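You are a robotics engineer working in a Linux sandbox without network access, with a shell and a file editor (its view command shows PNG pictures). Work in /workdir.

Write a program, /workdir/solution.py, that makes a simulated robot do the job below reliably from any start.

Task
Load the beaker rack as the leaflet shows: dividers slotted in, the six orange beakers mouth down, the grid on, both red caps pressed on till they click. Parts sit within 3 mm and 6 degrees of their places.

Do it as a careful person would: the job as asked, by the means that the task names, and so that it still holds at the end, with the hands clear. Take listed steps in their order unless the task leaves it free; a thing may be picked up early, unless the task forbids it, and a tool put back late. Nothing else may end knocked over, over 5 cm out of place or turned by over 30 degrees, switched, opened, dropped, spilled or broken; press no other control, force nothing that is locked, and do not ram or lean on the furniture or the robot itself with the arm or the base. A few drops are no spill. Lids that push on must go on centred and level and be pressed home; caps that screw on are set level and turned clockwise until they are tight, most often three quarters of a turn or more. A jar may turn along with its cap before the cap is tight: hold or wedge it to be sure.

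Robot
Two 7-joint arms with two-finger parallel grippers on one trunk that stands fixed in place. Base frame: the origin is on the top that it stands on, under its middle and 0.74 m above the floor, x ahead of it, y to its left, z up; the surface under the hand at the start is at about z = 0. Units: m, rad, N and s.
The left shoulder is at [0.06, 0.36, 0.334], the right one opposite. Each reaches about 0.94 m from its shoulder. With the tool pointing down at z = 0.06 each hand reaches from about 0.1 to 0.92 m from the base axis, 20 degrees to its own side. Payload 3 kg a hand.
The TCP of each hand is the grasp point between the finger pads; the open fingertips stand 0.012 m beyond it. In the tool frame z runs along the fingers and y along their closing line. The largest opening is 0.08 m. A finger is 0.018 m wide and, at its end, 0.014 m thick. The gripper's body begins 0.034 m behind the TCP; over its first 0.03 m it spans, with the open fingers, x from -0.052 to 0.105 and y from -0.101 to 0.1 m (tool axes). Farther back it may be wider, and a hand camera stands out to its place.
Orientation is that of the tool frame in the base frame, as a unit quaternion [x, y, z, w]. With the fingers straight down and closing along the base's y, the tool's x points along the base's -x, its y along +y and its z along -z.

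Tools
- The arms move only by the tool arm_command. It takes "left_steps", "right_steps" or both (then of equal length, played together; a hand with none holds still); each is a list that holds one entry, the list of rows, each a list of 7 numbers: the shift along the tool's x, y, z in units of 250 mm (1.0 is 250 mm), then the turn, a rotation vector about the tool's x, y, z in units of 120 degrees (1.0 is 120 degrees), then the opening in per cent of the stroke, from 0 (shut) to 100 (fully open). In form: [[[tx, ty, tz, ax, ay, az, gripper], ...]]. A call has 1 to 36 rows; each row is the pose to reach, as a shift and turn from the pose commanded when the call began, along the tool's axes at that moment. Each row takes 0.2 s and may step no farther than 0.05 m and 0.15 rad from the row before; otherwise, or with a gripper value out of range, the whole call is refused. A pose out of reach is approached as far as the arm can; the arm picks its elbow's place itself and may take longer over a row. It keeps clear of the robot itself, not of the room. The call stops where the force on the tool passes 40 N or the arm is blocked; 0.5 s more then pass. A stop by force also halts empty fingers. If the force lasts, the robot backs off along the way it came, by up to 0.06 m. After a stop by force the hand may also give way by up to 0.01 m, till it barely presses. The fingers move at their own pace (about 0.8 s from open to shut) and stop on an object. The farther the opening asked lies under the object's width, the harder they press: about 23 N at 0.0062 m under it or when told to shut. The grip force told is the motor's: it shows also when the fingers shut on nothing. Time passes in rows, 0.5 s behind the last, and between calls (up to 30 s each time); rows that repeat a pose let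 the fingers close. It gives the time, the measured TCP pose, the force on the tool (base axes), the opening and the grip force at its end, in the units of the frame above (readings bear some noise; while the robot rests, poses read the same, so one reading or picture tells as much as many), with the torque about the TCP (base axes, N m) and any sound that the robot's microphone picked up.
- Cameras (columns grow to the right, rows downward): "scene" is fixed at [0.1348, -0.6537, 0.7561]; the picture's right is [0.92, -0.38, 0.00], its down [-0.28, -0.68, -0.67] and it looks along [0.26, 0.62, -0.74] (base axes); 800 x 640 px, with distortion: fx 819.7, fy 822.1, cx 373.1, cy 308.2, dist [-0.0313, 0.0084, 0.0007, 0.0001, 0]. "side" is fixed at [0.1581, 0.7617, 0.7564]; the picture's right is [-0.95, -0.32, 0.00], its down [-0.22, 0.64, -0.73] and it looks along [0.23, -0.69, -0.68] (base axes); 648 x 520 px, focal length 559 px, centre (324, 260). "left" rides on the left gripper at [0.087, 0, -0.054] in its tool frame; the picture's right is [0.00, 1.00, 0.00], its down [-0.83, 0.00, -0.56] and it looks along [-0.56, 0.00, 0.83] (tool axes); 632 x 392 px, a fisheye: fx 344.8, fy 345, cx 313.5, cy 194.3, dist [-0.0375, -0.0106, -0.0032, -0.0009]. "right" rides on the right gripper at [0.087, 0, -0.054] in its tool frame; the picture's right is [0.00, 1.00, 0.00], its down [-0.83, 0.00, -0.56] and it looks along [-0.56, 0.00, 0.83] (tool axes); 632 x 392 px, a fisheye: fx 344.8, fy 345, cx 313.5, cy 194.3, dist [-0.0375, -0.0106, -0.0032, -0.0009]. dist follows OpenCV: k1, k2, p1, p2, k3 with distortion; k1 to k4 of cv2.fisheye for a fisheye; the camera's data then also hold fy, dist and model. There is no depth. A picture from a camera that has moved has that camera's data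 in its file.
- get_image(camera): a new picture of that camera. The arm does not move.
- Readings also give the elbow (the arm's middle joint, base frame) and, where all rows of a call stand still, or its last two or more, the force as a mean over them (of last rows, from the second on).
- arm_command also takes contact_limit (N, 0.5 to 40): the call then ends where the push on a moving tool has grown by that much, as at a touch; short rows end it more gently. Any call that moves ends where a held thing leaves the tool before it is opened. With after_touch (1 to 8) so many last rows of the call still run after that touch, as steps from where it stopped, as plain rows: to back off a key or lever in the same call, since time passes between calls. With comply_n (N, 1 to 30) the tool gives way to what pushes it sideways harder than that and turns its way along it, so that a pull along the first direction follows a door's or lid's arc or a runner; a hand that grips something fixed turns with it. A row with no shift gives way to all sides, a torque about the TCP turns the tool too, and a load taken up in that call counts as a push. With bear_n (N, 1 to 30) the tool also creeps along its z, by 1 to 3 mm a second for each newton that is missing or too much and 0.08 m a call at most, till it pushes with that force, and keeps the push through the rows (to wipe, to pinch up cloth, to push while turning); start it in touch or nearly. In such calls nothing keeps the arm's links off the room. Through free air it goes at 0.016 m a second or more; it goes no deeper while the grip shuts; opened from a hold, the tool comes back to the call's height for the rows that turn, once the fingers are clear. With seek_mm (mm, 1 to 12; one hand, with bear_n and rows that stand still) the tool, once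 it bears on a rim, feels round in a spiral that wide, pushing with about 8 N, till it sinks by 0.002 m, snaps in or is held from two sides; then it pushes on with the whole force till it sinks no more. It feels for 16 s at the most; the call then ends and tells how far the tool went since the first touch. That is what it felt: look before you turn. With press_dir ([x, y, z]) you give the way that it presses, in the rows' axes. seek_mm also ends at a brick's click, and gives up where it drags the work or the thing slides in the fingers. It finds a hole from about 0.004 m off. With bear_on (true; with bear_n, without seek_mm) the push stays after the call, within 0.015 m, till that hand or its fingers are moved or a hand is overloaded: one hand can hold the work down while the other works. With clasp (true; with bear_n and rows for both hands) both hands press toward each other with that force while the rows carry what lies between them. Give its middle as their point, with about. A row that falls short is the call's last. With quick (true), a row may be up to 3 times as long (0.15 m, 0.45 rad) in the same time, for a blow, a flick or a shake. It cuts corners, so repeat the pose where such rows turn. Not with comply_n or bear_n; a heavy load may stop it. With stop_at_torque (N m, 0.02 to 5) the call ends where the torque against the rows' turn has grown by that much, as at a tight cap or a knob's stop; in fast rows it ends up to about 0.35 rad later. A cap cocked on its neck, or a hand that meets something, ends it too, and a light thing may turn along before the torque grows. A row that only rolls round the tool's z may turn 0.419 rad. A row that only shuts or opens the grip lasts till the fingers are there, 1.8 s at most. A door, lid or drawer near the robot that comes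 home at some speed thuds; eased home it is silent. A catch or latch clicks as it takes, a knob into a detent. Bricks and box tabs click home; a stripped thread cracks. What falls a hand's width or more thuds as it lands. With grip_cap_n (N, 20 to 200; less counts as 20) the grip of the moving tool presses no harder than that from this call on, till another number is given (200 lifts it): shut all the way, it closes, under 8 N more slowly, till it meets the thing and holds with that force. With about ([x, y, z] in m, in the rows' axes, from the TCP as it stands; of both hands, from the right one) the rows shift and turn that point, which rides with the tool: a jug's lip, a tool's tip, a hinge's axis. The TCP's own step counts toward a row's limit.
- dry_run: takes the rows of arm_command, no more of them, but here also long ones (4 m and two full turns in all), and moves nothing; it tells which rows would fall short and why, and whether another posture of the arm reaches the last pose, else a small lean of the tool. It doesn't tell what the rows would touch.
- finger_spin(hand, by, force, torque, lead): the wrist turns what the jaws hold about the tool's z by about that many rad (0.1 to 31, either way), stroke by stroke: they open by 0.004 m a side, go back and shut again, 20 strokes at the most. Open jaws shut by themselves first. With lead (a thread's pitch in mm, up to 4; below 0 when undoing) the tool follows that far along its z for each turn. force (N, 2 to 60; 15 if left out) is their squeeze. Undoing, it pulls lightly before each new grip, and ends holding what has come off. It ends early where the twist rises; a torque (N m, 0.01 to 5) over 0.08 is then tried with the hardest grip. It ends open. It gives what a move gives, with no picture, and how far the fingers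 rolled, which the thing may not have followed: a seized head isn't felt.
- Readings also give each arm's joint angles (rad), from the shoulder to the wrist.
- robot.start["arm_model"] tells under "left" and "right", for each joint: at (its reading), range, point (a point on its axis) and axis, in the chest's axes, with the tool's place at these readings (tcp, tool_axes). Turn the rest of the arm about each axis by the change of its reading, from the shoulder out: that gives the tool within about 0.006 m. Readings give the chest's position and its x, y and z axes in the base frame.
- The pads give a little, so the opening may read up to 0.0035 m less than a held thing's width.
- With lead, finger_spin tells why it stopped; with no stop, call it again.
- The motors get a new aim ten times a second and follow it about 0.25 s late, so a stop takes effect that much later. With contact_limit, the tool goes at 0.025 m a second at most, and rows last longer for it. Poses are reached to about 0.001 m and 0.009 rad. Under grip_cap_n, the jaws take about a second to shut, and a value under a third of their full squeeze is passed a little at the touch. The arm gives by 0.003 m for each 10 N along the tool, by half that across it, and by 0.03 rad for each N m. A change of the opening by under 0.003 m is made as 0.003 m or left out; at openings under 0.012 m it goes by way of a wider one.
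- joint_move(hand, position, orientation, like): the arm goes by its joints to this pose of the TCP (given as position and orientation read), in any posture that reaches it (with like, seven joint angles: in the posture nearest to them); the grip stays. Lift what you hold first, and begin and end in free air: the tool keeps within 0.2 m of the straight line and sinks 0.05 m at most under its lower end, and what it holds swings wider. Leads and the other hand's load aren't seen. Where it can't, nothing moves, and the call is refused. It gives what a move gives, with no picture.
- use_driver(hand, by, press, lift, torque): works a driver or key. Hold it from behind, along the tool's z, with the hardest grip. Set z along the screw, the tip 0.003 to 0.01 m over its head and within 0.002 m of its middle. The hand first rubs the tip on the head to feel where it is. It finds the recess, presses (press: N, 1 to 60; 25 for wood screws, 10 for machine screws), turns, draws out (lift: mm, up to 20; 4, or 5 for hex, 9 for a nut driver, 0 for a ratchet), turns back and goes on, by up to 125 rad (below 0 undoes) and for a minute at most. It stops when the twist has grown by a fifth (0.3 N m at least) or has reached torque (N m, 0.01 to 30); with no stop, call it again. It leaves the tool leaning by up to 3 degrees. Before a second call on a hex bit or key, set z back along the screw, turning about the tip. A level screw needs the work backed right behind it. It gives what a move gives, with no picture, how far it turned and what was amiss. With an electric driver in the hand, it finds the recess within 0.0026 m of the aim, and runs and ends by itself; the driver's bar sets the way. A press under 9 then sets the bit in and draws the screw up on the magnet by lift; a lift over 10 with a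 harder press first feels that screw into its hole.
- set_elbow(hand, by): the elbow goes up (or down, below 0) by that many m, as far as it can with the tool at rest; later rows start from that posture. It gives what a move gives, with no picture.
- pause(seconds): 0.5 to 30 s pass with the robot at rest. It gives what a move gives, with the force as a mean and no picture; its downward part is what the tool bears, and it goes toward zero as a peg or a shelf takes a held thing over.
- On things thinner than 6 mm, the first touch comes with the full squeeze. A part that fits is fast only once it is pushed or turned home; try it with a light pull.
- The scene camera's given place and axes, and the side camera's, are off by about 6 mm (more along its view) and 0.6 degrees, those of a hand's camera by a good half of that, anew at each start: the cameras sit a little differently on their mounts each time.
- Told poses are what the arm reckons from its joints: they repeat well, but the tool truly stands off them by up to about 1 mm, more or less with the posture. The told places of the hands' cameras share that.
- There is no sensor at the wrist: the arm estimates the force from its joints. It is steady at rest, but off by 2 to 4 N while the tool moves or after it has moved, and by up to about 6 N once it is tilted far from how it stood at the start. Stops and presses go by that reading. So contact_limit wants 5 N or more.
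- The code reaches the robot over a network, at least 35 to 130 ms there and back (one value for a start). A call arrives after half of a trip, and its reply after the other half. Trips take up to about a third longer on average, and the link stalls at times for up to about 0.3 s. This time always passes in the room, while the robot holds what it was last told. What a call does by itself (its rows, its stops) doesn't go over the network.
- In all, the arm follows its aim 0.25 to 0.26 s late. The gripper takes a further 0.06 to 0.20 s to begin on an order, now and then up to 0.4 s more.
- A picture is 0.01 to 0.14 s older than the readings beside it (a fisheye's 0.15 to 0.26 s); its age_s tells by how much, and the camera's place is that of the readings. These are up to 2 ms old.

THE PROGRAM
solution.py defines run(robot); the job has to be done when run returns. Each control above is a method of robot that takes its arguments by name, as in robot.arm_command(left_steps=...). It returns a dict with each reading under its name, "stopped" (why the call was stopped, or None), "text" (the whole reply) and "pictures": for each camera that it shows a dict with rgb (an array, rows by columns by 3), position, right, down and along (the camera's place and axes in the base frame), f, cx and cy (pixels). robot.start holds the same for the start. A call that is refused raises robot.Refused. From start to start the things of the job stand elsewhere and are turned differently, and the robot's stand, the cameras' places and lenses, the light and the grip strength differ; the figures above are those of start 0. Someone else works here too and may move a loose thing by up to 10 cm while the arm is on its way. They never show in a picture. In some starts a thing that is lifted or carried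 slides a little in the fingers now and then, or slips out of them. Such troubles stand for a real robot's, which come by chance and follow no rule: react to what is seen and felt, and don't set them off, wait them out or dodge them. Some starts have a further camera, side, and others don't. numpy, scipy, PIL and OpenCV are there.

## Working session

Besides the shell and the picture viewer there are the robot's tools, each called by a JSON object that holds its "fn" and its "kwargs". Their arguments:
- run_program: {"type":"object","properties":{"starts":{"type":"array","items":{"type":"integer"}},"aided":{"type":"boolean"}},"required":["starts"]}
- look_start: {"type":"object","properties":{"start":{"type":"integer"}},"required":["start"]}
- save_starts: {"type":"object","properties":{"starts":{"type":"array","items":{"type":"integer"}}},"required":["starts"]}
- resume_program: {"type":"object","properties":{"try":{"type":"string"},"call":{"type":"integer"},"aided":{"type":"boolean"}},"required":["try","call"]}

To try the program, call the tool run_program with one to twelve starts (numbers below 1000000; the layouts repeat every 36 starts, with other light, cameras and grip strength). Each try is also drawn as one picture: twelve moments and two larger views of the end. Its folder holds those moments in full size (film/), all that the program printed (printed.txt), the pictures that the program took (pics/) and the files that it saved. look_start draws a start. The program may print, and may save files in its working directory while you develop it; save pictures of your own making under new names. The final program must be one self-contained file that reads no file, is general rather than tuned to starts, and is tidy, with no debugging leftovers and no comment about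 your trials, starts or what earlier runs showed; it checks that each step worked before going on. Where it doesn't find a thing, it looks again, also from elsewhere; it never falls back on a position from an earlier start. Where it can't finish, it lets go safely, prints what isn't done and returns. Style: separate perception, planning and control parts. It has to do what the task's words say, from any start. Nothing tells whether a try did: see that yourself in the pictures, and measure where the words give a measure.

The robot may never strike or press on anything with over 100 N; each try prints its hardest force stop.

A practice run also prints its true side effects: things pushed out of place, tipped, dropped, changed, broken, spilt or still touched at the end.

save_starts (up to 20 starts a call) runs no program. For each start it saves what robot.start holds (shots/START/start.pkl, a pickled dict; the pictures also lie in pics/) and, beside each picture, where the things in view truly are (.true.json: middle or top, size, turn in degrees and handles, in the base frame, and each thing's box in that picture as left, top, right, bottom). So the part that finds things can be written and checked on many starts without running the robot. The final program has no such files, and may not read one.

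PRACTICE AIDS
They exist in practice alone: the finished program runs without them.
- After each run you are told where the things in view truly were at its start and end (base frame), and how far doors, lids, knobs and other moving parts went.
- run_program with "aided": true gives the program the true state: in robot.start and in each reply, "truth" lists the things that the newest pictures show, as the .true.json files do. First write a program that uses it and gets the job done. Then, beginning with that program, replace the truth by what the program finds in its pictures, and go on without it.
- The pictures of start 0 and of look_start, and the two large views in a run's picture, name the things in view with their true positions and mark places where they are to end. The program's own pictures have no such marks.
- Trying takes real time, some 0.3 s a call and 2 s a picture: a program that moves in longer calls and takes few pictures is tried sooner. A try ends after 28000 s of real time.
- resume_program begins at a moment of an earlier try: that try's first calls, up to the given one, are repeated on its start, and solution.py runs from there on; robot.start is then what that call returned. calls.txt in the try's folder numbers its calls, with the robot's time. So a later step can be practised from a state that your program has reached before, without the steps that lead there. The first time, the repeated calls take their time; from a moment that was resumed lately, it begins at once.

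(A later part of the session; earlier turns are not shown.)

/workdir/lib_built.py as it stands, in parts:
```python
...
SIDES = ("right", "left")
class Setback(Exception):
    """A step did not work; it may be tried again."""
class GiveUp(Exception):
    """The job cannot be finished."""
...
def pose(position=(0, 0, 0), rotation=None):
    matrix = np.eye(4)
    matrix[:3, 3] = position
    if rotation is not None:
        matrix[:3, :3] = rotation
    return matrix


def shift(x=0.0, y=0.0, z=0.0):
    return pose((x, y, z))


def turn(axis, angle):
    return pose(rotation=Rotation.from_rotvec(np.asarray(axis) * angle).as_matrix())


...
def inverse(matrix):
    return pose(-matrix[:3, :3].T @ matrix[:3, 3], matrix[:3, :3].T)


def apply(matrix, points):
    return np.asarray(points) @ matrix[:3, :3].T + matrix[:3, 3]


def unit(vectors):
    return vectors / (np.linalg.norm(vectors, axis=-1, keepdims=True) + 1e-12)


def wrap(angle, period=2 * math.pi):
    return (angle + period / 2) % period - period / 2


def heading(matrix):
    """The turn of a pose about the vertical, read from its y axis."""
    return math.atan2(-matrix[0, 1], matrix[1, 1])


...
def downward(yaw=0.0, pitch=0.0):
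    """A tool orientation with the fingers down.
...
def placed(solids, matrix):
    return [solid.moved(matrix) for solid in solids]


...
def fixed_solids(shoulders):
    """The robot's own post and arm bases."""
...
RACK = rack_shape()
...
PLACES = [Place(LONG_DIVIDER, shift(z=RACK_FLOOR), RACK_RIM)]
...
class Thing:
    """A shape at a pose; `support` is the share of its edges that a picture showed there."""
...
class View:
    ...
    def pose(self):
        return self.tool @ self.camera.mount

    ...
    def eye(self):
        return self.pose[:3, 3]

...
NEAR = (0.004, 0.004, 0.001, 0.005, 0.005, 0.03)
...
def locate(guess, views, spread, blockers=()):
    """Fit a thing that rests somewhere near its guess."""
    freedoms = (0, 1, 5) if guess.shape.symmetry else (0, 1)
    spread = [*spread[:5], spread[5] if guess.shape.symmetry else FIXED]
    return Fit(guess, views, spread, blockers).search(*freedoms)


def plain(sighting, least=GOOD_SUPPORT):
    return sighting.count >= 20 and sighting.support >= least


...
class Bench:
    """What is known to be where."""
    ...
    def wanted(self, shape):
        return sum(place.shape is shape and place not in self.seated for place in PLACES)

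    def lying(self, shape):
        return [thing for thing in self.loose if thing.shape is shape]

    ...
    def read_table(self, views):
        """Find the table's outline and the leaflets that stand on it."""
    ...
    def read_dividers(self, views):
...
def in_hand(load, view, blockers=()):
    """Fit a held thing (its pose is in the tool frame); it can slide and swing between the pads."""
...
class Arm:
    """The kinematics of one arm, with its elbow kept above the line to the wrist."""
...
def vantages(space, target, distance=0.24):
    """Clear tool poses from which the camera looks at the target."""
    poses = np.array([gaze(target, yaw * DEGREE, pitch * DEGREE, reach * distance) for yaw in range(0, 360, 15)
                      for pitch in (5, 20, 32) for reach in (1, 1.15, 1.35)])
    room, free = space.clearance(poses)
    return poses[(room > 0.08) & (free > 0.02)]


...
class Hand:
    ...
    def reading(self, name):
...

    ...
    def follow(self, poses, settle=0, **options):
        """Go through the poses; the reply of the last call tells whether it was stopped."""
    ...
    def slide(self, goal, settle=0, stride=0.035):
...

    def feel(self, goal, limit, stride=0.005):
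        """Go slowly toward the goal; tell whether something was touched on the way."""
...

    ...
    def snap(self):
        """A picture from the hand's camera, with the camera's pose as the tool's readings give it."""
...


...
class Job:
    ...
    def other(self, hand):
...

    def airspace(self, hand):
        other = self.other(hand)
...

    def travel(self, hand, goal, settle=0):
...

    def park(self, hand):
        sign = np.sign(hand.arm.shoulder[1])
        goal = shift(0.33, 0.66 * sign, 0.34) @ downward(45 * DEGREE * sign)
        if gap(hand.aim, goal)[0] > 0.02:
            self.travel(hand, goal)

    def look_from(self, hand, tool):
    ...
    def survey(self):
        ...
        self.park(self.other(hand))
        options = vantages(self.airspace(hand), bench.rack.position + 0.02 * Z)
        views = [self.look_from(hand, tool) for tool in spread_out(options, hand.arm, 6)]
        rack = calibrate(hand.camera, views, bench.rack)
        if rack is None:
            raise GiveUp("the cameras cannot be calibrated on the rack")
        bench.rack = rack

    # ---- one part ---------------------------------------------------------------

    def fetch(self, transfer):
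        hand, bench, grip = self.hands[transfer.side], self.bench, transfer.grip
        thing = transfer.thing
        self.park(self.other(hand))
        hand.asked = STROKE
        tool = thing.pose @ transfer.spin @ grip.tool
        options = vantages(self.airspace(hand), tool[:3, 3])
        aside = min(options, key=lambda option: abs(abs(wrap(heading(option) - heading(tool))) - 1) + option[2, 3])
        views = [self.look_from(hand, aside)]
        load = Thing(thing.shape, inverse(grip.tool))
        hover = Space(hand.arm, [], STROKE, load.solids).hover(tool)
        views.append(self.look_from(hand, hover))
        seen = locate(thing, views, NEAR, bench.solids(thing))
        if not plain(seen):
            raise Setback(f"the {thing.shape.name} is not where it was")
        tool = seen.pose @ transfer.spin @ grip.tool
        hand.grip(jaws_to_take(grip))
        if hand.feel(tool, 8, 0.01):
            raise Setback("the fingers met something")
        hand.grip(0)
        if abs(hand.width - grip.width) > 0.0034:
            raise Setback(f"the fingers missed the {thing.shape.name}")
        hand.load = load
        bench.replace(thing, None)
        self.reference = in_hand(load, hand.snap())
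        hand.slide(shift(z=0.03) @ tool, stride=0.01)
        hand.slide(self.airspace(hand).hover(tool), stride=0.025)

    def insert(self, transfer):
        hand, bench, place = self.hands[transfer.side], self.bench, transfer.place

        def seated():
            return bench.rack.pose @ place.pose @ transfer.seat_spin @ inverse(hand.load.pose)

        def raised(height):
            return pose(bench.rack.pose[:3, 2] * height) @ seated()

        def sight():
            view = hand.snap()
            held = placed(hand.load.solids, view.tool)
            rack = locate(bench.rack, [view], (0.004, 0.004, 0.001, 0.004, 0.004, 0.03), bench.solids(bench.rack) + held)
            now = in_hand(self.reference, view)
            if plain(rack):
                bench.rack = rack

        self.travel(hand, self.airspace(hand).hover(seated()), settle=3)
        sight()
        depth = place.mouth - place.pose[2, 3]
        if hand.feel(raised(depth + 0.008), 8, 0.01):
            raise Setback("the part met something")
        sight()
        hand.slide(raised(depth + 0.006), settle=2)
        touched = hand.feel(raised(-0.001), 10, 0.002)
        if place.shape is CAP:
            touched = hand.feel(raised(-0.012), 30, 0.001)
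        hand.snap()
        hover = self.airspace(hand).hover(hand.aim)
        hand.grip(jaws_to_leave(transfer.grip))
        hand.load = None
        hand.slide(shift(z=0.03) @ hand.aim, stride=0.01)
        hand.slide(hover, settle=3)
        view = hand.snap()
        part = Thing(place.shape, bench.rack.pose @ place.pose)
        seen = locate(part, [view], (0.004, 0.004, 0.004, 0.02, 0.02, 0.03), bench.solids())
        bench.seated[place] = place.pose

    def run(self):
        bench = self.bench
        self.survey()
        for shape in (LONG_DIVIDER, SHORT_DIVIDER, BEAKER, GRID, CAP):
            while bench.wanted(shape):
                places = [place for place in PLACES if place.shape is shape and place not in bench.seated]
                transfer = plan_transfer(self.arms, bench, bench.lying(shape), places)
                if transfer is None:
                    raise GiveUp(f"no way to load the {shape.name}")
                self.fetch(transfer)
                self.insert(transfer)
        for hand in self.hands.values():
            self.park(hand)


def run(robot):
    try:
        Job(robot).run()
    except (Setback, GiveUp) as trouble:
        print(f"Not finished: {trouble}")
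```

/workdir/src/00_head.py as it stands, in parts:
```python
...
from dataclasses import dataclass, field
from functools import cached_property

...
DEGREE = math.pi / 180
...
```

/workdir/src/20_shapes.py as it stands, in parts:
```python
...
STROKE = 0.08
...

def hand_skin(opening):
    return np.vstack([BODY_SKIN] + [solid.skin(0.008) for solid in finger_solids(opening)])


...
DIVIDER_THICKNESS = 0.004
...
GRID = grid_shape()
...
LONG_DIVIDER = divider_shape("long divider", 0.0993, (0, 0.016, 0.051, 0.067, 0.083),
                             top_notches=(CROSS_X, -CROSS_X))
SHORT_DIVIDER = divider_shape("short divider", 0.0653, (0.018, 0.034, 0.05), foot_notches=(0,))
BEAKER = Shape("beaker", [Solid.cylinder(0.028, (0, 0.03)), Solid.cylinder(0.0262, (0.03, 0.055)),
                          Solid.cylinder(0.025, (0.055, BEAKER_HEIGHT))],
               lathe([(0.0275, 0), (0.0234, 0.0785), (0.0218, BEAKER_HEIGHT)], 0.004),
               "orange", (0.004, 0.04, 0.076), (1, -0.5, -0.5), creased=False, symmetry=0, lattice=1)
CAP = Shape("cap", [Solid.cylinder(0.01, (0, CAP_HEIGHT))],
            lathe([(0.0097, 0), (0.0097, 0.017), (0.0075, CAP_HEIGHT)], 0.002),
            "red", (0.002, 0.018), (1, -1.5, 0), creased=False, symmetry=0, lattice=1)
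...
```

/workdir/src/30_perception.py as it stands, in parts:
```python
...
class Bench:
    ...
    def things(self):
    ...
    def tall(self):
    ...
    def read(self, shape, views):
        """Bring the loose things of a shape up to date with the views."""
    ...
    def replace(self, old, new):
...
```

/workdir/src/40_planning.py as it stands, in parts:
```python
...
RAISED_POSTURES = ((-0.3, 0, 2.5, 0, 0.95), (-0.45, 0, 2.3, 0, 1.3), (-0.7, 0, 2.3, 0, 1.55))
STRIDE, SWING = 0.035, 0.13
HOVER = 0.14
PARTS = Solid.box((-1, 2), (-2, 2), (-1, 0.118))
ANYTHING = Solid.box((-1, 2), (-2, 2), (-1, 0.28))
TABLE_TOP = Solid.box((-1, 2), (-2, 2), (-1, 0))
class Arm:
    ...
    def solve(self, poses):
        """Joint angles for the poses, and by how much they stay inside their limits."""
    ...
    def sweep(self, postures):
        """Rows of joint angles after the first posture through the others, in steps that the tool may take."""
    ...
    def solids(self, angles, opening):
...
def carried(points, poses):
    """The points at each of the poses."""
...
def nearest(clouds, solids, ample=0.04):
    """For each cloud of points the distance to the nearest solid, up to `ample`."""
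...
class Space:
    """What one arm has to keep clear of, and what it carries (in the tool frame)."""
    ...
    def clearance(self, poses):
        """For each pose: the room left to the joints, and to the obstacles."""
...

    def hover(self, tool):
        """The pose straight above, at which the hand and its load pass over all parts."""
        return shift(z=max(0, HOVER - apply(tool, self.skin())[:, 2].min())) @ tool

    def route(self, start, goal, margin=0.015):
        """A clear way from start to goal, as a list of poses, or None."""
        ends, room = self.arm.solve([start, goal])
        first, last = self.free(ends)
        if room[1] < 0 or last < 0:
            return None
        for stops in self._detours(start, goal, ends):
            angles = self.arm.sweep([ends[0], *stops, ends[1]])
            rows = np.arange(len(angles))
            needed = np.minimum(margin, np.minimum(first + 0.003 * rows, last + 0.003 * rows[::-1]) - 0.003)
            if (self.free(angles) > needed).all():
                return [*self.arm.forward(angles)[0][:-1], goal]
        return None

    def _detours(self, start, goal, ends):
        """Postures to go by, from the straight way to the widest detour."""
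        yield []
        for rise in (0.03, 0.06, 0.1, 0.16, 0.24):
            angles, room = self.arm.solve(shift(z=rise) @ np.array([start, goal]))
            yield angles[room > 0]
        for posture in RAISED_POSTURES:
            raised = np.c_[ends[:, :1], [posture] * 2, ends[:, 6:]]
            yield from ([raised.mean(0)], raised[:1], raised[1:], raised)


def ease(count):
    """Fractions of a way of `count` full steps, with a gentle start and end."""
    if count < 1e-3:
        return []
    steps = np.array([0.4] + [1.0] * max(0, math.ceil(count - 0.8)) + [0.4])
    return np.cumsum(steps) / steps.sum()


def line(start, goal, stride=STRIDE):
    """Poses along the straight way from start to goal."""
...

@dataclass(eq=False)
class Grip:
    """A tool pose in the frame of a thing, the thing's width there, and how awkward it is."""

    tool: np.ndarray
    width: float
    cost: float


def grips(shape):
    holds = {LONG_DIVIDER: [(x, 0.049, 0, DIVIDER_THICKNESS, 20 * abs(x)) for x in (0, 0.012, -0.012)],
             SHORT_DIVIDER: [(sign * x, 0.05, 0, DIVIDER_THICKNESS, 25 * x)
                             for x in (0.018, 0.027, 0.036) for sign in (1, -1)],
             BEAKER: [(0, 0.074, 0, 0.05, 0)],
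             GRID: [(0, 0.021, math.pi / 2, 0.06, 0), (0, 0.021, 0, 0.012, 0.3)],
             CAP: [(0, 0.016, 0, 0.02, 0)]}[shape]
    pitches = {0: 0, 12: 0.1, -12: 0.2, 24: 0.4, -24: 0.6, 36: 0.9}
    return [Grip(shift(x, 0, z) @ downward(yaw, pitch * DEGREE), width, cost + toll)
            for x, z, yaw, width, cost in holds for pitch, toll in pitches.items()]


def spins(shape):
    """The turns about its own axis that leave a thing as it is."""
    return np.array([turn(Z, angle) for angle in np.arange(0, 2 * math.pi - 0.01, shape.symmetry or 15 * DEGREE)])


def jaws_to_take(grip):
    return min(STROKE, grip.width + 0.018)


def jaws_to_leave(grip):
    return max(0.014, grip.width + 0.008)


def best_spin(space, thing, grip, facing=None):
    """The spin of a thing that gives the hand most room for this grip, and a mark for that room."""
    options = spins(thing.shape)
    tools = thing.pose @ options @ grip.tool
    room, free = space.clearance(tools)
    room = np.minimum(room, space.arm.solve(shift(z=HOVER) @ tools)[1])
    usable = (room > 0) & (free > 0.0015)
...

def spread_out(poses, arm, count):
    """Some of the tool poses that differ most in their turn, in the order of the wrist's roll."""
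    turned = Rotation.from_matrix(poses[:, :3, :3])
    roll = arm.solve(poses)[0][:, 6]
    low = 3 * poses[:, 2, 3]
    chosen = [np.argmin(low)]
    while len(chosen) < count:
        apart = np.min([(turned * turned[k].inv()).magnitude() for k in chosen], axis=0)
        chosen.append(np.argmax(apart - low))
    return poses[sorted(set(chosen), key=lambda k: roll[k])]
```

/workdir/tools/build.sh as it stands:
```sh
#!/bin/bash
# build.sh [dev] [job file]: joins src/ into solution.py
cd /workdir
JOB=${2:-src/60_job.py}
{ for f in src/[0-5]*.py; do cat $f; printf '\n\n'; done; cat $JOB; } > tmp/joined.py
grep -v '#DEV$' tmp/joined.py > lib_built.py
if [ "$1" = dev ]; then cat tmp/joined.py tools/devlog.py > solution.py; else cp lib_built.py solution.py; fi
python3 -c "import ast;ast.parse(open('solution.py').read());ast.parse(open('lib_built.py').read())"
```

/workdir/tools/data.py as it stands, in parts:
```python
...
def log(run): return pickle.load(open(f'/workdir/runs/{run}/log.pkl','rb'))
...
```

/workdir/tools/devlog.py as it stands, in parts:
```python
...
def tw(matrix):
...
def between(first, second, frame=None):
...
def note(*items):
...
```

```bash
cd /workdir && cat > tmp/r2.py <<'E'
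import sys; sys.path.insert(0,'tools')
import data, numpy as np, lib_built as L
np.set_printoptions(precision=3,suppress=True,linewidth=200)
for run in sys.argv[1:]:
    lg=data.log(run); st=lg[0][2]
    last=[r for n,k,r in lg if 'left_position' in r][-1]
    print(run,[l for l in open(f'runs/{run}/notes.txt') if 'survey' in l][0][:700])
    for s in L.SIDES: print(s,last[s+'_position'],last[s+'_joint angles'])
E
python3 tmp/r2.py 010_start0 010_start15 010_start2; python3 tools/montage.py 2>/dev/null; cat tools/montage.py
```

```text
010_start0 #41 survey rack(0.2236 0.0676 0.0028 y137.1 l1.4 s0.00) divider stand(0.3349 0.2794 -0.0032 y0.6 l0.8 s0.73) long divider(0.3354 0.2305 0.0060 y0.5 l2.2 s0.83) short divider(0.3354 0.2807 0.0041 y0.5 l0.5 s0.82) short divider(0.3350 0.3329 0.0057 y0.4 l0.7 s0.83) beaker(0.4738 -0.1631 -0.0011 y0.0 l0.2 s0.91) beaker(0.3139 -0.1736 -0.0006 y-0.0 l0.3 s0.88) beaker(0.1742 -0.1835 -0.0008 y0.0 l0.3 s0.84) beaker(0.3421 -0.2680 -0.0010 y-0.0 l0.1 s0.76) beaker(0.2233 -0.2928 0.0006 y0.0 l0.2 s0.76) beaker(0.4607 -0.2504 -0.0021 y0.0 l0.6 s0.75) grid(0.4789 0.0788 0.0009 y91.3 l0.5 s1.00) cap(0.5892 0.3495 -0.0007 y0.0 l0.1 s0.97) cap(0.3434 0.4230 0.0004 y0.0 l0.1 s0.79)

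right [0.3171, 0.3009, 0.2043] [1.623, 0.599, -0.578, 1.738, 1.115, 0.848, 1.461]
left [0.3298, 0.6599, 0.3399] [-0.473, -0.476, -0.339, 2.506, -0.169, 1.091, 0.089]
010_start15 #41 survey rack(0.2721 0.0085 0.0031 y124.1 l0.1 s0.00) divider stand(0.3351 0.2803 -0.0024 y0.1 l0.5 s0.69) long divider(0.3359 0.2316 0.0062 y-0.1 l2.6 s0.92) short divider(0.3359 0.2813 0.0052 y-0.0 l0.2 s0.86) short divider(0.3358 0.3335 0.0063 y0.0 l0.3 s0.89) beaker(0.2088 -0.1841 -0.0011 y0.0 l0.0 s0.96) beaker(0.4157 -0.1798 -0.0008 y0.0 l0.1 s0.96) beaker(0.3138 -0.3112 -0.0017 y0.0 l0.1 s0.95) beaker(0.3197 -0.1803 -0.0012 y0.0 l0.1 s0.95) beaker(0.4016 -0.2674 -0.0015 y-0.0 l0.3 s0.92) beaker(0.1990 -0.2914 -0.0014 y-0.0 l0.2 s0.91) grid(0.4736 0.0543 0.0010 y88.9 l0.5 s1.00) cap(0.6086 0.2950 -0.0001 y0.0 l0.1 s1.00) cap(0.4901 0.2510 0.0005 y0.0 l0.2 s1.00)

right [0.2817, 0.3027, 0.2039] [1.201, 0.639, 0.056, 1.459, -0.017, 1.127, 0.208]
left [0.3302, 0.66, 0.3403] [-0.148, -0.557, -0.627, 2.494, -0.347, 1.134, 0.239]
010_start2 #41 survey rack(0.2082 -0.0694 0.0017 y3.9 l1.3 s0.00) divider stand(0.3348 0.2297 -0.0014 y-0.0 l1.8 s0.66) long divider(0.3349 0.1773 0.0079 y-0.1 l0.2 s0.79) short divider(0.3351 0.2329 0.0063 y0.0 l2.9 s0.90) short divider(0.3350 0.2829 0.0062 y-0.0 l1.2 s0.81) beaker(0.1813 -0.2188 -0.0022 y-0.0 l0.2 s1.00) beaker(0.4576 -0.2314 -0.0009 y0.0 l0.1 s0.99) beaker(0.2152 -0.3333 -0.0005 y0.0 l0.2 s0.97) beaker(0.3444 -0.2266 -0.0013 y-0.0 l0.2 s0.96) beaker(0.4648 -0.3347 -0.0015 y-0.0 l0.1 s0.90) beaker(0.3376 -0.3174 -0.0006 y0.0 l0.2 s0.90) grid(0.4658 -0.0045 0.0010 y93.4 l0.2 s1.00) cap(0.5236 0.1601 -0.0002 y-0.0 l0.3 s1.00) cap(0.2813 0.3895 -0.0002 y-0.0 l0.3 s1.00)

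right [0.3305, -0.6599, 0.3401] [-0.496, -0.471, -0.314, 2.506, -0.161, 1.089, 0.084]
left [0.235, -0.2195, 0.2514] [0.511, 0.358, 0.848, 1.955, -0.431, 0.97, -1.566]
import sys, cv2, numpy as np
def montage(files, out, cols=3, w=None, labels=None):
    ims=[]
    for i,f in enumerate(files):
        im=cv2.imread(f) if isinstance(f,str) else f
        if im is None: im=np.zeros((100,100,3),np.uint8)
        if w: im=cv2.resize(im,(w,int(im.shape[0]*w/im.shape[1])),interpolation=cv2.INTER_AREA if w<im.shape[1] else cv2.INTER_CUBIC)
        im=im.copy()
        if labels: cv2.putText(im,str(labels[i]),(5,20),0,0.6,(0,255,255),2)
        ims.append(im)
    H=max(i.shape[0] for i in ims); W=max(i.shape[1] for i in ims)
    rows=(len(ims)+cols-1)//cols
    M=np.zeros((rows*H,cols*W,3),np.uint8)
    for i,im in enumerate(ims):
        r,c=divmod(i,cols); M[r*H:r*H+im.shape[0],c*W:c*W+im.shape[1]]=im
    cv2.imwrite(out,M)
if __name__=='__main__':
    out=sys.argv[1]; cols=int(sys.argv[2]); w=int(sys.argv[3]); fs=sys.argv[4:]
    montage(fs,out,cols,w or None,[f.split('/')[-1][:-4] for f in fs])
```

View /workdir/runs/010_start3/film.png

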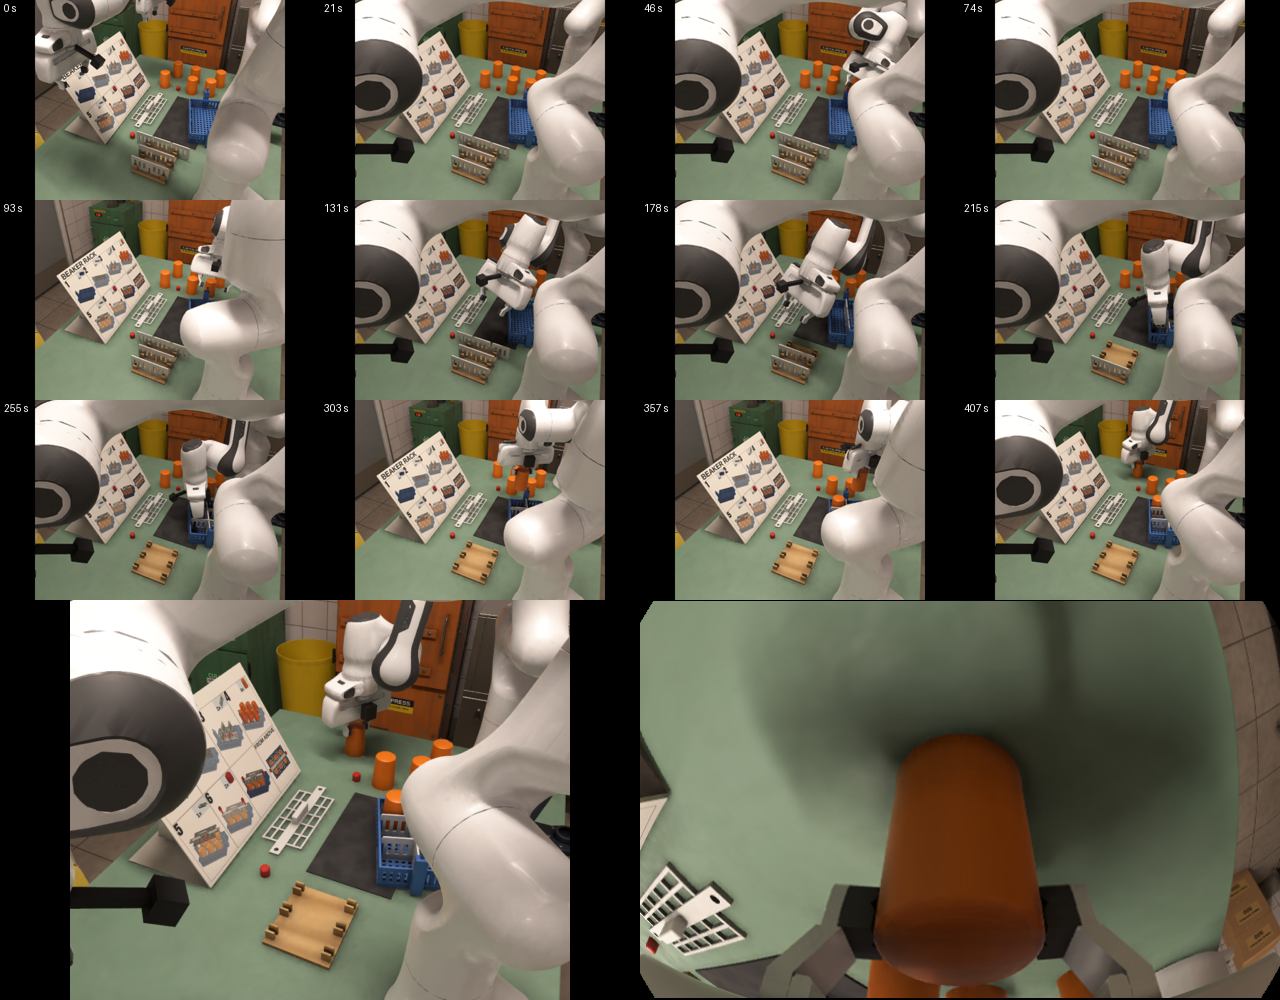

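```bash
cd /workdir && python3 - <<'E'
p='src/40_planning.py'; s=open(p).read()
a=s.index('@dataclass(eq=False)\nclass Grip:'); b=s.index('def spread_out(')
s=s[:a]+'''@dataclass(eq=False)
class Grip:
    """A tool pose in the frame of a thing, the thing's width there, and how awkward it is."""

    tool: np.ndarray
    width: float
    cost: float

    @property
    def taking(self):
        return min(STROKE, self.width + 0.018)

    @property
    def leaving(self):
        return max(0.014, self.width + 0.008)


def fits(shape, grip):
    """Whether the hand stays clear of the thing that it grips."""
    return nearest(apply(grip.tool, hand_skin(grip.leaving))[None], shape.solids)[0] > 0.0005


@cache
def usual_grips(shape):
    """The grips from above."""
    holds = {LONG_DIVIDER: [(x, 0.049, 0, DIVIDER_THICKNESS, 20 * abs(x)) for x in (0, 0.012, -0.012)],
             SHORT_DIVIDER: [(sign * x, 0.05, 0, DIVIDER_THICKNESS, 25 * x)
                             for x in (0.018, 0.027, 0.036) for sign in (1, -1)],
             BEAKER: [(0, 0.074, 0, 0.048, 0)],
             GRID: [(0, 0.021, math.pi / 2, 0.06, 0), (0, 0.021, 0, 0.012, 0.3)],
             CAP: [(0, 0.016, 0, 0.02, 0)]}[shape]
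    pitches = {0: 0, 12: 0.1, -12: 0.2, 24: 0.4, -24: 0.6, 36: 0.9}
    grips = [Grip(shift(x, 0, z) @ downward(yaw, pitch * DEGREE), width, cost + toll)
             for x, z, yaw, width, cost in holds for pitch, toll in pitches.items()]
    return [grip for grip in grips if fits(shape, grip)]


def spins(shape):
    """The turns about its own axis that leave a thing as it is."""
    return np.array([turn(Z, angle) for angle in np.arange(0, 2 * math.pi - 0.01, shape.symmetry or 15 * DEGREE)])


def parking(arm):
    """Where a hand waits out of the other's way."""
    sign = np.sign(arm.shoulder[1])
    return shift(0.33, 0.66 * sign, 0.34) @ downward(45 * DEGREE * sign)


def backed_off(tools, distance):
    """The tools drawn back along their pads, as steeply upward as that goes."""
    closing = tools[..., :3, 1]
    backed = tools.copy()
    backed[..., :3, 3] += distance * unit(Z - closing * closing[..., 2:])
    return backed


def hovering(tools, skin):
    """The tools backed off and raised until the skin passes over all parts."""
    raised = backed_off(tools, BACK_OFF)
    lowest = (raised[..., 2, :3] @ skin.T).min(-1) + raised[..., 2, 3]
    raised[..., 2, 3] += np.maximum(0, HOVER - lowest)
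    return raised


@dataclass(eq=False)
class Transfer:
    """Which arm takes which thing to which goal, by which grip, and with which spins at the two ends."""

    side: str
    thing: Thing
    goal: Thing
    grip: Grip
    spin: np.ndarray
    goal_spin: np.ndarray
    mark: float


class Planner:
    """Chooses arms and grips."""

    def __init__(self, arms, bench):
        self.arms, self.bench = arms, bench
        parked = {side: arm.solids(arm.solve([parking(arm)])[0][0], STROKE) for side, arm in arms.items()}
        self.idle = dict(zip(parked, reversed(parked.values())))

    def rate(self, side, thing, grips, jaws, without=()):
        """Marks (grips by spins) for the room that a hand has at a thing, and on its way there."""
        arm, shape = self.arms[side], thing.shape
        tools = thing.pose @ spins(shape)[None] @ np.array([grip.tool for grip in grips])[:, None]
        marks = np.full(tools.shape[:2], -np.inf)
        steep = tools[..., 2, 2] < -STEEP
        room = np.full(marks.shape, -1.0)
        if steep.any():
            room[steep] = arm.solve(tools[steep])[1]
        near = self.bench.solids(thing, *without) + self.bench.clutter
        for row in np.flatnonzero((room > 0).any(1)):
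            grip, columns = grips[row], np.flatnonzero(room[row] > 0)
            skin, there = hand_skin(getattr(grip, jaws)), tools[row, columns]
            free = nearest(carried(skin, there), near + [TABLE_TOP], 0.02)
            if not (free > TIGHT).any():
                continue
            columns, there, free = (values[free > TIGHT] for values in (columns, there, free))
            above = Space(arm, [PARTS] + self.bench.tall() + self.idle[side], STROKE,
                          placed(shape.solids, inverse(grip.tool)))
            top = hovering(there, above.skin())
            for passed in (backed_off(there, BACK_OFF), (there + top) / 2):
                free = np.minimum(free, nearest(carried(skin, passed), near, 0.02))
            top_room, top_free = above.clearance(top)
            least = np.minimum(room[row, columns], top_room)
            mark = 2 * np.minimum(free / 0.008, 1) + np.minimum(least / 0.25, 1) + 5 * free + 0.1 * least
            mark -= np.maximum(0, np.linalg.norm(there[:, :3, 3] - arm.shoulder, axis=1) - 0.55)
            marks[row, columns] = np.where((free > TIGHT) & (top_room > 0.02) & (top_free > 0.012), mark, -np.inf)
        return marks, tools

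    def transfer(self, things, goals, grips):
        """The best way to bring one of the things to one of the goals, or None."""
        options, turns = [], spins(things[0].shape)
        for side in self.arms:
            takes = np.array([self.rate(side, thing, grips, "taking")[0] for thing in things])
            usable = np.flatnonzero(takes.max((0, 2)) > -np.inf)
            for goal in goals if len(usable) else ():
                puts, tools = self.rate(side, goal, [grips[k] for k in usable], "leaving", things)
                puts -= 3 * ((self.bench.rack.position - tools[..., :3, 3]) * tools[..., :3, 0]).sum(-1).clip(-0.1, 0.1)
                for k, put in zip(usable, puts):
                    index, spin = np.unravel_index(takes[:, k].argmax(), takes[:, k].shape)
                    mark = takes[index, k, spin] + put.max() - grips[k].cost
                    options.append(Transfer(side, things[index], goal, grips[k], turns[spin], turns[put.argmax()], mark))
        return max((option for option in options if option.mark > -np.inf), key=lambda o: o.mark, default=None)


'''+s[b:]
s=s.replace('HOVER = 0.14\n','HOVER = 0.135\nBACK_OFF = 0.03\nSTEEP = 0.5\nTIGHT = 0.0015\n')
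a=s.index('    def hover(self, tool):'); b=s.index('    def route(')
s=s[:a]+s[b:]
s=s.replace('''        for stops in self._detours(start, goal, ends):
            angles = self.arm.sweep([ends[0], *stops, ends[1]])
            rows''','''        for angles in self._ways(start, goal, ends):
            rows''')
a=s.index('    def _detours('); b=s.index('def ease(')
s=s[:a]+'''    def _ways(self, start, goal, ends):
        """Rows of joint angles, from the straight way to the widest detour."""
        angles, room = self.arm.solve([start, *line(start, goal), goal])
        if room.min() > 0 and np.abs(np.diff(angles, axis=0)).max() < 2 * SWING:
            yield angles[1:]
        detours = [[]]
        for rise in (0.03, 0.06, 0.1, 0.16, 0.24):
            angles, room = self.arm.solve(shift(z=rise) @ np.array([start, goal]))
            detours.append(angles[room > 0])
        for posture in RAISED_POSTURES:
            raised = np.c_[ends[:, :1], [posture] * 2, ends[:, 6:]]
            detours += [[raised.mean(0)], raised[:1], raised[1:], raised]
        for postures in detours:
            yield self.arm.sweep([ends[0], *postures, ends[1]])


'''+s[b:]
open(p,'w').write(s)
p='src/00_head.py'; s=open(p).read()
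s=s.replace('from functools import cached_property','from functools import cache, cached_property')
open(p,'w').write(s)
p='src/20_shapes.py'; s=open(p).read()
s=s.replace('def hand_skin(opening):','@cache\ndef hand_skin(opening):')
open(p,'w').write(s)
E
python3 --version; cat tmp/t7.py
```

```text
Python 3.13.15
import sys,time; sys.path.insert(0,'tools')
from data import *
from lib_built import *
np.set_printoptions(precision=3,suppress=True)
OUT=pickle.load(open('tmp/cal.pkl','rb'))
for s in [int(a) for a in sys.argv[1:]]:
    V=views(f'007_start{s}'); S=[v for side in SIDES for v in [w for w in V if w.side==side][:2]]
    st=log(f'007_start{s}')[0][2]; arms={k:Arm(st,k) for k in SIDES}
    b=Bench(fixed_solids([a.shoulder for a in arms.values()]))
    for v in S: v.camera.mount=OUT[s,v.side][0]
    b.rack=Thing(RACK,OUT[s,'left'][1]); b.read_table(S); b.read_dividers(S)
    for sh in (BEAKER,CAP,GRID): b.read(sh,S)
    out=[]; t0=time.time()
    for shape in (LONG_DIVIDER, SHORT_DIVIDER, BEAKER, GRID, CAP):
        while b.wanted(shape):
            places = [p for p in PLACES if p.shape is shape and p not in b.seated]
            t=plan_transfer(arms,b,b.lying(shape),places)
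            if t is None: out.append('NONE '+shape.name+str([x.position for x in b.lying(shape)])); b.seated.update({p:p.pose for p in places}); break
            g=t.grip.tool; out.append('%s%s x%.0f p%.0f %.1f'%(t.side[0].upper(),shape.name[0],g[0,3]*1e3,np.degrees(np.arcsin(g[2,0])),t.mark))
            b.replace(t.thing,None); b.seated[t.place]=t.place.pose
    print(s,' | '.join(out),'%.0fs'%(time.time()-t0))
```

```bash
cd /workdir && python3 - <<'E'
p='src/60_job.py'; s=open(p).read()
a=s.index('    # ---- one part'); b=s.index('def run(robot):')
s=s[:a]+'''    # ---- one part ---------------------------------------------------------------

    def above(self, hand, tool, load):
        return hovering(tool, Space(hand.arm, [], STROKE, load.solids).skin())

    def withdraw(self, hand):
        top = hovering(hand.aim, self.airspace(hand).skin())
        hand.slide(backed_off(hand.aim, BACK_OFF), stride=0.01)
        hand.slide(top, stride=0.025)

    def fetch(self, transfer):
        hand, bench, grip = self.hands[transfer.side], self.bench, transfer.grip
        thing = transfer.thing
        self.park(self.other(hand))
        hand.asked = STROKE
        tool = thing.pose @ transfer.spin @ grip.tool
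        self.spot = tool[:3, 3]
        options = vantages(self.airspace(hand), tool[:3, 3])
        aside = min(options, key=lambda option: abs(abs(wrap(heading(option) - heading(tool))) - 1) + option[2, 3])
        views = [self.look_from(hand, aside)]
        load = Thing(thing.shape, inverse(grip.tool))
        views.append(self.look_from(hand, self.above(hand, tool, load)))
        seen = locate(thing, views, NEAR, bench.solids(thing))
        note("pick", hand.side, seen, "moved", between(thing.pose, seen.pose), "grip", tw(grip.tool), round(transfer.mark, 2), [round(float(locate(seen, [v], NEAR, bench.solids(thing)).support), 2) for v in views])  #DEV
        if not plain(seen):
            raise Setback(f"the {thing.shape.name} is not where it was")
        tool = seen.pose @ transfer.spin @ grip.tool
        hand.grip(grip.taking)
        if hand.feel(backed_off(tool, BACK_OFF), 8, 0.01) or hand.feel(tool, 8, 0.01):
            raise Setback("the fingers met something")
        hand.grip(0)
        note("gripped", hand.width, hand.reading("finger_force"), hand.force)  #DEV
        if abs(hand.width + 0.001 - grip.width) > 0.003:
            raise Setback(f"the fingers missed the {thing.shape.name}")
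        hand.load = load
        bench.replace(thing, None)
        self.reference = in_hand(load, hand.snap())
        note("reference", self.reference.count, round(self.reference.support, 2), between(load.pose, self.reference.pose, np.eye(4)))  #DEV
        self.withdraw(hand)

    def insert(self, transfer, place):
        hand, bench = self.hands[transfer.side], self.bench

        def seated():
            return bench.rack.pose @ place.pose @ transfer.goal_spin @ inverse(hand.load.pose)

        def raised(height):
            return pose(bench.rack.pose[:3, 2] * height) @ seated()

        def sight():
            view = hand.snap()
            held = placed(hand.load.solids, view.tool)
            rack = locate(bench.rack, [view], (0.004, 0.004, 0.001, 0.004, 0.004, 0.03), bench.solids(bench.rack) + held)
            now = in_hand(self.reference, view)
            note("  rack", rack.count, round(rack.support, 2), between(bench.rack.pose, rack.pose), "load", now.count, round(now.support, 2), between(self.reference.pose, now.pose, np.eye(4)), hand.width)  #DEV
            if plain(rack):
                bench.rack = rack

        self.travel(hand, self.above(hand, seated(), hand.load), settle=3)
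        sight()
        depth = place.mouth - place.pose[2, 3]
        if hand.feel(raised(depth + 0.008), 8, 0.01):
            raise Setback("the part met something")
        sight()
        hand.slide(raised(depth + 0.006), settle=2)
        touched = hand.feel(raised(-0.002), 10, 0.002)
        note("inserted", touched, between(seated(), hand.pose, bench.rack.pose @ shift(*(inverse(bench.rack.pose) @ seated())[:3, 3])), hand.force, hand.width)  #DEV
        if place.shape is CAP:
            hand.snap()
            touched = hand.feel(raised(-0.012), 30, 0.001)
            note("pressed", touched, between(seated(), hand.pose, bench.rack.pose @ shift(*(inverse(bench.rack.pose) @ seated())[:3, 3])), hand.force, hand.width)  #DEV
        hand.snap()
        hand.grip(transfer.grip.leaving)
        hand.load = None
        self.withdraw(hand)
        hand.follow([], 3)
        view = hand.snap()
        part = Thing(place.shape, bench.rack.pose @ place.pose)
        seen = locate(part, [view], (0.004, 0.004, 0.004, 0.02, 0.02, 0.03), bench.solids())
        note("placed", seen.count, round(seen.support, 2), between(part.pose, seen.pose))  #DEV
        bench.seated[place] = place.pose

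    def recover(self, hand, shape):
        bench = self.bench
        if hand.load and hand.width > hand.load_width - 0.003:
            raise GiveUp("still holding")
        spot = hand.pose[:3, 3] * (1, 1, 0)
        hand.load = None
        hand.grip(max(0.02, hand.width))
        self.withdraw(hand)
        hand.asked = STROKE
        options = vantages(self.airspace(hand), spot, 0.33)
        views = [self.look_from(hand, tool) for tool in spread_out(options, hand.arm, 4)]
        if shape in (LONG_DIVIDER, SHORT_DIVIDER):
            bench.read_dividers(views)
        else:
            bench.read(shape, views)
        note("again", *bench.lying(shape))  #DEV

    def run(self):
        bench = self.bench
        self.survey()
        planner = Planner(self.arms, bench)
        setbacks = 0
        for shape in (LONG_DIVIDER, SHORT_DIVIDER, BEAKER, GRID, CAP):
            while bench.wanted(shape):
                goals = {Thing(shape, bench.rack.pose @ place.pose): place
                         for place in PLACES if place.shape is shape and place not in bench.seated}
                transfer = bench.lying(shape) and planner.transfer(bench.lying(shape), goals, usual_grips(shape))
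                if not transfer:
                    note("SKIP", shape.name, *bench.lying(shape))  #DEV
                    break
                hand = self.hands[transfer.side]
                hand.load_width = transfer.grip.width
                try:
                    self.fetch(transfer)
                    self.insert(transfer, goals[transfer.goal])
                except Setback as setback:
                    note("SETBACK", setback, hand.pose[:3, 3] * 1000)  #DEV
                    setbacks += 1
                    if setbacks > 5:
                        raise
                    self.recover(hand, shape)
        for hand in self.hands.values():
            self.park(hand)


'''+s[b:]
s=s.replace('''        sign = np.sign(hand.arm.shoulder[1])
        goal = shift(0.33, 0.66 * sign, 0.34) @ downward(45 * DEGREE * sign)
''','''        goal = parking(hand.arm)
''')
open(p,'w').write(s)
E
tools/build.sh dev
cat > tmp/t7.py <<'E'
import sys,time; sys.path.insert(0,'tools')
from data import *
from lib_built import *
np.set_printoptions(precision=3,suppress=True)
OUT=pickle.load(open('tmp/cal.pkl','rb'))
for s in [int(a) for a in sys.argv[1:]]:
    V=views(f'007_start{s}'); S=[v for side in SIDES for v in [w for w in V if w.side==side][:2]]
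    st=log(f'007_start{s}')[0][2]; arms={k:Arm(st,k) for k in SIDES}
    b=Bench(fixed_solids([a.shoulder for a in arms.values()]))
    for v in S: v.camera.mount=OUT[s,v.side][0]
    b.rack=Thing(RACK,OUT[s,'left'][1]); b.read_table(S); b.read_dividers(S)
    for sh in (BEAKER,CAP,GRID): b.read(sh,S)
    out=[]; t0=time.time(); P=Planner(arms,b)
    for shape in (LONG_DIVIDER, SHORT_DIVIDER, BEAKER, GRID, CAP):
        while b.wanted(shape):
            goals={Thing(shape,b.rack.pose@p.pose):p for p in PLACES if p.shape is shape and p not in b.seated}
            t=P.transfer(b.lying(shape),goals,usual_grips(shape))
            if t is None: out.append('NONE '+shape.name+str([x.position for x in b.lying(shape)])); b.seated.update({p:p.pose for p in goals.values()}); break
            g=t.grip.tool; out.append('%s%s x%.0f p%.0f %.1f'%(t.side[0].upper(),shape.name[0],g[0,3]*1e3,np.degrees(np.arcsin(g[2,0])),t.mark))
            b.replace(t.thing,None); b.seated[goals[t.goal]]=goals[t.goal].pose
    print(s,' | '.join(out),'%.0fs'%(time.time()-t0))
E
(python3 tmp/t7.py 0 1 2 3 > tmp/o1 2>&1 &  python3 tmp/t7.py 4 5 9 15 > tmp/o2 2>&1; wait); cat tmp/o1 tmp/o2
```

```text
0 Rl x0 p12 6.1 | Ls x27 p24 5.1 | Rs x-36 p-12 5.0 | Rb x0 p-0 6.0 | Rb x0 p-0 5.8 | Lb x0 p-0 5.8 | Lb x0 p-0 5.2 | Lb x0 p12 4.8 | Rb x0 p36 3.5 | Rg x0 p-0 6.1 | Lc x0 p-0 4.7 | Rc x0 p36 3.2 24s
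1 Ll x12 p24 5.5 | Rs x-36 p-12 5.2 | Rs x27 p24 5.2 | Rb x0 p-0 5.5 | Rb x0 p-0 5.0 | Rb x0 p24 4.8 | Rb x0 p36 4.1 | NONE beaker[array([ 0.213, -0.435, -0.   ]), array([ 0.182, -0.518, -0.   ])] | Lg x0 p-0 5.9 | Lc x0 p-0 4.8 | Lc x0 p12 3.2 16s
2 Ll x0 p12 6.0 | Ls x27 p24 5.2 | Ls x27 p24 5.2 | Rb x0 p-0 5.9 | Lb x0 p-0 5.8 | Lb x0 p-0 5.6 | Rb x0 p-0 5.3 | Lb x0 p-12 5.1 | Lb x0 p-24 3.9 | Lg x0 p-0 6.2 | Lc x0 p-0 4.5 | Lc x0 p24 2.3 24s
3 Rl x0 p12 6.1 | Rs x-36 p-12 5.0 | Rs x-36 p-12 4.9 | Lb x0 p-0 5.9 | Rb x0 p-0 5.8 | Lb x0 p-0 5.7 | Rb x0 p-0 5.4 | Lb x0 p-0 5.1 | NONE beaker[array([ 0.189, -0.284, -0.   ])] | Rg x0 p-0 6.2 | Lc x0 p-0 4.6 | Rc x0 p-12 3.5 23s
4 Ll x0 p12 6.2 | Ls x-36 p-12 5.2 | Ls x-36 p-12 5.2 | Lb x0 p-0 5.7 | Lb x0 p12 5.2 | Rb x0 p24 4.3 | Lb x0 p-24 4.2 | Rb x0 p36 3.8 | NONE beaker[array([ 0.192, -0.406,  0.001])] | Lg x0 p-0 6.1 | Lc x0 p-0 4.3 | NONE cap[array([ 0.194,  0.032, -0.   ])] 18s
5 Rl x0 p12 6.1 | Ls x27 p24 5.1 | Ls x27 p24 5.1 | Rb x0 p-0 6.0 | Rb x0 p-0 5.8 | Lb x0 p-0 5.5 | Lb x0 p12 5.3 | Rb x0 p24 4.5 | NONE beaker[array([ 0.152, -0.237, -0.001])] | Rg x0 p-0 6.2 | Rc x0 p-0 4.8 | Lc x0 p-0 3.9 26s
9 Rl x0 p24 5.7 | Ls x27 p24 5.2 | Ls x27 p24 5.2 | Rb x0 p-0 5.9 | Lb x0 p-0 5.8 | Rb x0 p-0 5.8 | Lb x0 p-0 5.7 | Lb x0 p12 5.1 | NONE beaker[array([ 0.155, -0.244, -0.   ])] | Lg x0 p-0 6.2 | Lc x0 p-0 4.9 | Lc x0 p-0 4.5 26s
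15 Rl x0 p12 6.1 | Ls x27 p24 5.1 | Ls x27 p24 5.1 | Rb x0 p-0 5.9 | Lb x0 p-0 5.8 | Lb x0 p-0 5.8 | Lb x0 p-0 5.6 | Lb x0 p12 5.3 | Lb x0 p-24 4.2 | Lg x0 p-0 6.2 | Lc x0 p-0 5.0 | Lc x0 p12 3.6 26s
```

{"fn": "run_program", "kwargs": {"starts": [0,2,3,5,7,10,11,12], "aided": true}}

```text
start 0: the program ran to its end; ended at 827 s after 360 calls; force stops 0; side effects: none; picture: runs/011_start0/film.png
truly, at the start (base frame, m): 
truly, at the end (base frame, m): small blue beaker rack middle [0.222, 0.068, 0.057], turned 138.0 degrees; long divider middle [0.223, 0.068, 0.036], turned -42.0 degrees; short divider middle [0.249, 0.045, 0.037], turned -132.0 degrees; short divider middle [0.198, 0.09, 0.035], turned -132.0 degrees; orange beaker middle [0.252, -0.005, 0.049], turned -91.0 degrees; orange beaker middle [0.246, 0.093, 0.049], turned -7.0 degrees; orange beaker middle [0.199, 0.041, 0.047], turned 33.0 degrees; orange beaker middle [0.342, -0.219, 0.026], turned 0.0 degrees; orange beaker middle [0.296, 0.047, 0.05], turned 110.0 degrees; orange beaker middle [0.15, 0.087, 0.046], turned 33.0 degrees; hold-down grid middle [0.22, 0.068, 0.105], turned 138.0 degrees; red locking cap middle [0.294, 0.004, 0.108], turned 71.0 degrees; red locking cap middle [0.137, 0.144, 0.105], turned -94.0 degrees; spacer sleeve middle [0.315, 0.595, 0.015], turned 0.0 degrees; bearing ring middle [0.25, 0.595, 0.005], turned 0.0 degrees; steel rinse arm middle [0.36, 0.515, 0.007], turned 0.0 degrees

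start 2: the program ran to its end; ended at 715 s after 302 calls; force stops 0; side effects: none; picture: runs/011_start2/film.png
truly, at the start (base frame, m): 
truly, at the end (base frame, m): 
Not finished: the fingers met something

start 3: the program ran to its end; ended at 747 s after 313 calls; force stops 0; side effects: none; picture: runs/011_start3/film.png
truly, at the start (base frame, m): 
truly, at the end (base frame, m): small blue beaker rack middle [0.175, 0.029, 0.057], turned 108.0 degrees; long divider middle [0.175, 0.029, 0.036], turned -72.0 degrees; short divider middle [0.164, 0.062, 0.036], turned 18.0 degrees; short divider middle [0.185, -0.003, 0.036], turned 18.0 degrees; orange beaker middle [0.228, -0.023, 0.048], turned -83.0 degrees; orange beaker middle [0.188, -0.285, 0.04], turned -31.0 degrees; orange beaker middle [0.164, -0.046, 0.048], turned -10.0 degrees; orange beaker middle [0.144, 0.019, 0.048], turned 40.0 degrees; orange beaker middle [0.186, 0.105, 0.048], turned 33.0 degrees; orange beaker middle [0.208, 0.04, 0.048], turned 78.0 degrees; hold-down grid middle [0.175, 0.03, 0.105], turned 108.0 degrees; red locking cap middle [0.362, -0.162, 0.01], turned 100.0 degrees; red locking cap middle [0.211, -0.078, 0.107], turned 94.0 degrees; knurled brass nozzle middle [0.381, 0.595, 0.02], turned 0.0 degrees; black thumb nut middle [0.323, 0.595, 0.009], turned 0.0 degrees; spacer sleeve middle [0.265, 0.595, 0.015], turned 0.0 degrees

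start 5: the program ran to its end; ended at 740 s after 328 calls; force stops 0; side effects: none; picture: runs/011_start5/film.png
truly, at the start (base frame, m): 
truly, at the end (base frame, m): small blue beaker rack middle [0.189, 0.048, 0.056], turned 13.0 degrees; long divider middle [0.19, 0.048, 0.035], turned 13.0 degrees; short divider middle [0.223, 0.057, 0.036], turned -77.0 degrees; short divider middle [0.157, 0.041, 0.035], turned -76.0 degrees; orange beaker middle [0.198, 0.014, 0.048], turned -92.0 degrees; orange beaker middle [0.153, -0.237, 0.04], turned -3.0 degrees; orange beaker middle [0.136, -0.002, 0.046], turned -175.0 degrees; orange beaker middle [0.114, 0.064, 0.046], turned 71.0 degrees; orange beaker middle [0.263, 0.031, 0.049], turned -40.0 degrees; orange beaker middle [0.245, 0.098, 0.048], turned 98.0 degrees; hold-down grid middle [0.188, 0.049, 0.104], turned 13.0 degrees; red locking cap middle [0.079, 0.022, 0.104], turned 76.0 degrees; red locking cap middle [0.298, 0.074, 0.108], turned -120.0 degrees; spacer sleeve middle [0.315, 0.545, 0.015], turned 0.0 degrees; black thumb nut middle [0.373, 0.545, 0.009], turned 0.0 degrees; knurled brass nozzle middle [0.431, 0.545, 0.02], turned 0.0 degrees

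start 7: the program ran to its end; ended at 444 s after 188 calls; force stops 0; side effects: none; picture: runs/011_start7/film.png
truly, at the start (base frame, m): 
truly, at the end (base frame, m): 
Not finished: arm_command was refused: 100.24999999999999 is not a number from 0 to 100

start 10: the program ran to its end; ended at 773 s after 350 calls; force stops 0; side effects: none; picture: runs/011_start10/film.png
truly, at the start (base frame, m): 
truly, at the end (base frame, m): small blue beaker rack middle [0.221, -0.126, 0.057], turned 127.0 degrees; long divider middle [0.222, -0.126, 0.036], turned -52.0 degrees; short divider middle [0.201, -0.099, 0.035], turned 37.0 degrees; short divider middle [0.242, -0.153, 0.036], turned 38.0 degrees; orange beaker middle [0.236, -0.2, 0.048], turned -5.0 degrees; orange beaker middle [0.194, -0.146, 0.047], turned 63.0 degrees; orange beaker middle [0.152, -0.093, 0.046], turned 9.0 degrees; orange beaker middle [0.247, -0.104, 0.049], turned 107.0 degrees; orange beaker middle [0.289, -0.159, 0.05], turned 12.0 degrees; orange beaker middle [0.203, -0.051, 0.048], turned -143.0 degrees; hold-down grid middle [0.219, -0.126, 0.105], turned 127.0 degrees; red locking cap middle [0.288, -0.215, 0.109], turned 156.0 degrees; red locking cap middle [0.151, -0.036, 0.105], turned -162.0 degrees; grey wash arm middle [0.255, 0.67, 0.011], turned -90.0 degrees; spacer sleeve middle [0.315, 0.445, 0.015], turned 0.0 degrees; black thumb nut middle [0.373, 0.445, 0.009], turned 0.0 degrees

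start 11: the program ran to its end; ended at 763 s after 332 calls; force stops 0; side effects: none; picture: runs/011_start11/film.png
truly, at the start (base frame, m): 
truly, at the end (base frame, m): small blue beaker rack middle [0.267, -0.121, 0.057], turned 17.0 degrees; long divider middle [0.267, -0.121, 0.036], turned 17.0 degrees; short divider middle [0.235, -0.131, 0.036], turned 107.0 degrees; short divider middle [0.3, -0.112, 0.036], turned 107.0 degrees; orange beaker middle [0.257, -0.089, 0.048], turned 50.0 degrees; orange beaker middle [0.212, -0.173, 0.048], turned -57.0 degrees; orange beaker middle [0.194, -0.108, 0.048], turned 32.0 degrees; orange beaker middle [0.278, -0.154, 0.048], turned 58.0 degrees; orange beaker middle [0.322, -0.068, 0.048], turned -177.0 degrees; orange beaker middle [0.343, -0.134, 0.048], turned 70.0 degrees; hold-down grid middle [0.267, -0.121, 0.105], turned -164.0 degrees; red locking cap middle [0.375, -0.089, 0.107], turned -85.0 degrees; red locking cap middle [0.179, -0.146, 0.107], turned 101.0 degrees; grey wash arm middle [0.255, 0.72, 0.011], turned -90.0 degrees; spacer sleeve middle [0.315, 0.495, 0.015], turned 0.0 degrees; black thumb nut middle [0.373, 0.495, 0.009], turned 0.0 degrees

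start 12: the program ran to its end; ended at 86 s after 33 calls; force stops 0; side effects: none; picture: runs/011_start12/film.png
truly, at the start (base frame, m): 
truly, at the end (base frame, m): 
Not finished: the left arm was stopped: the arm fell short of its aim
```

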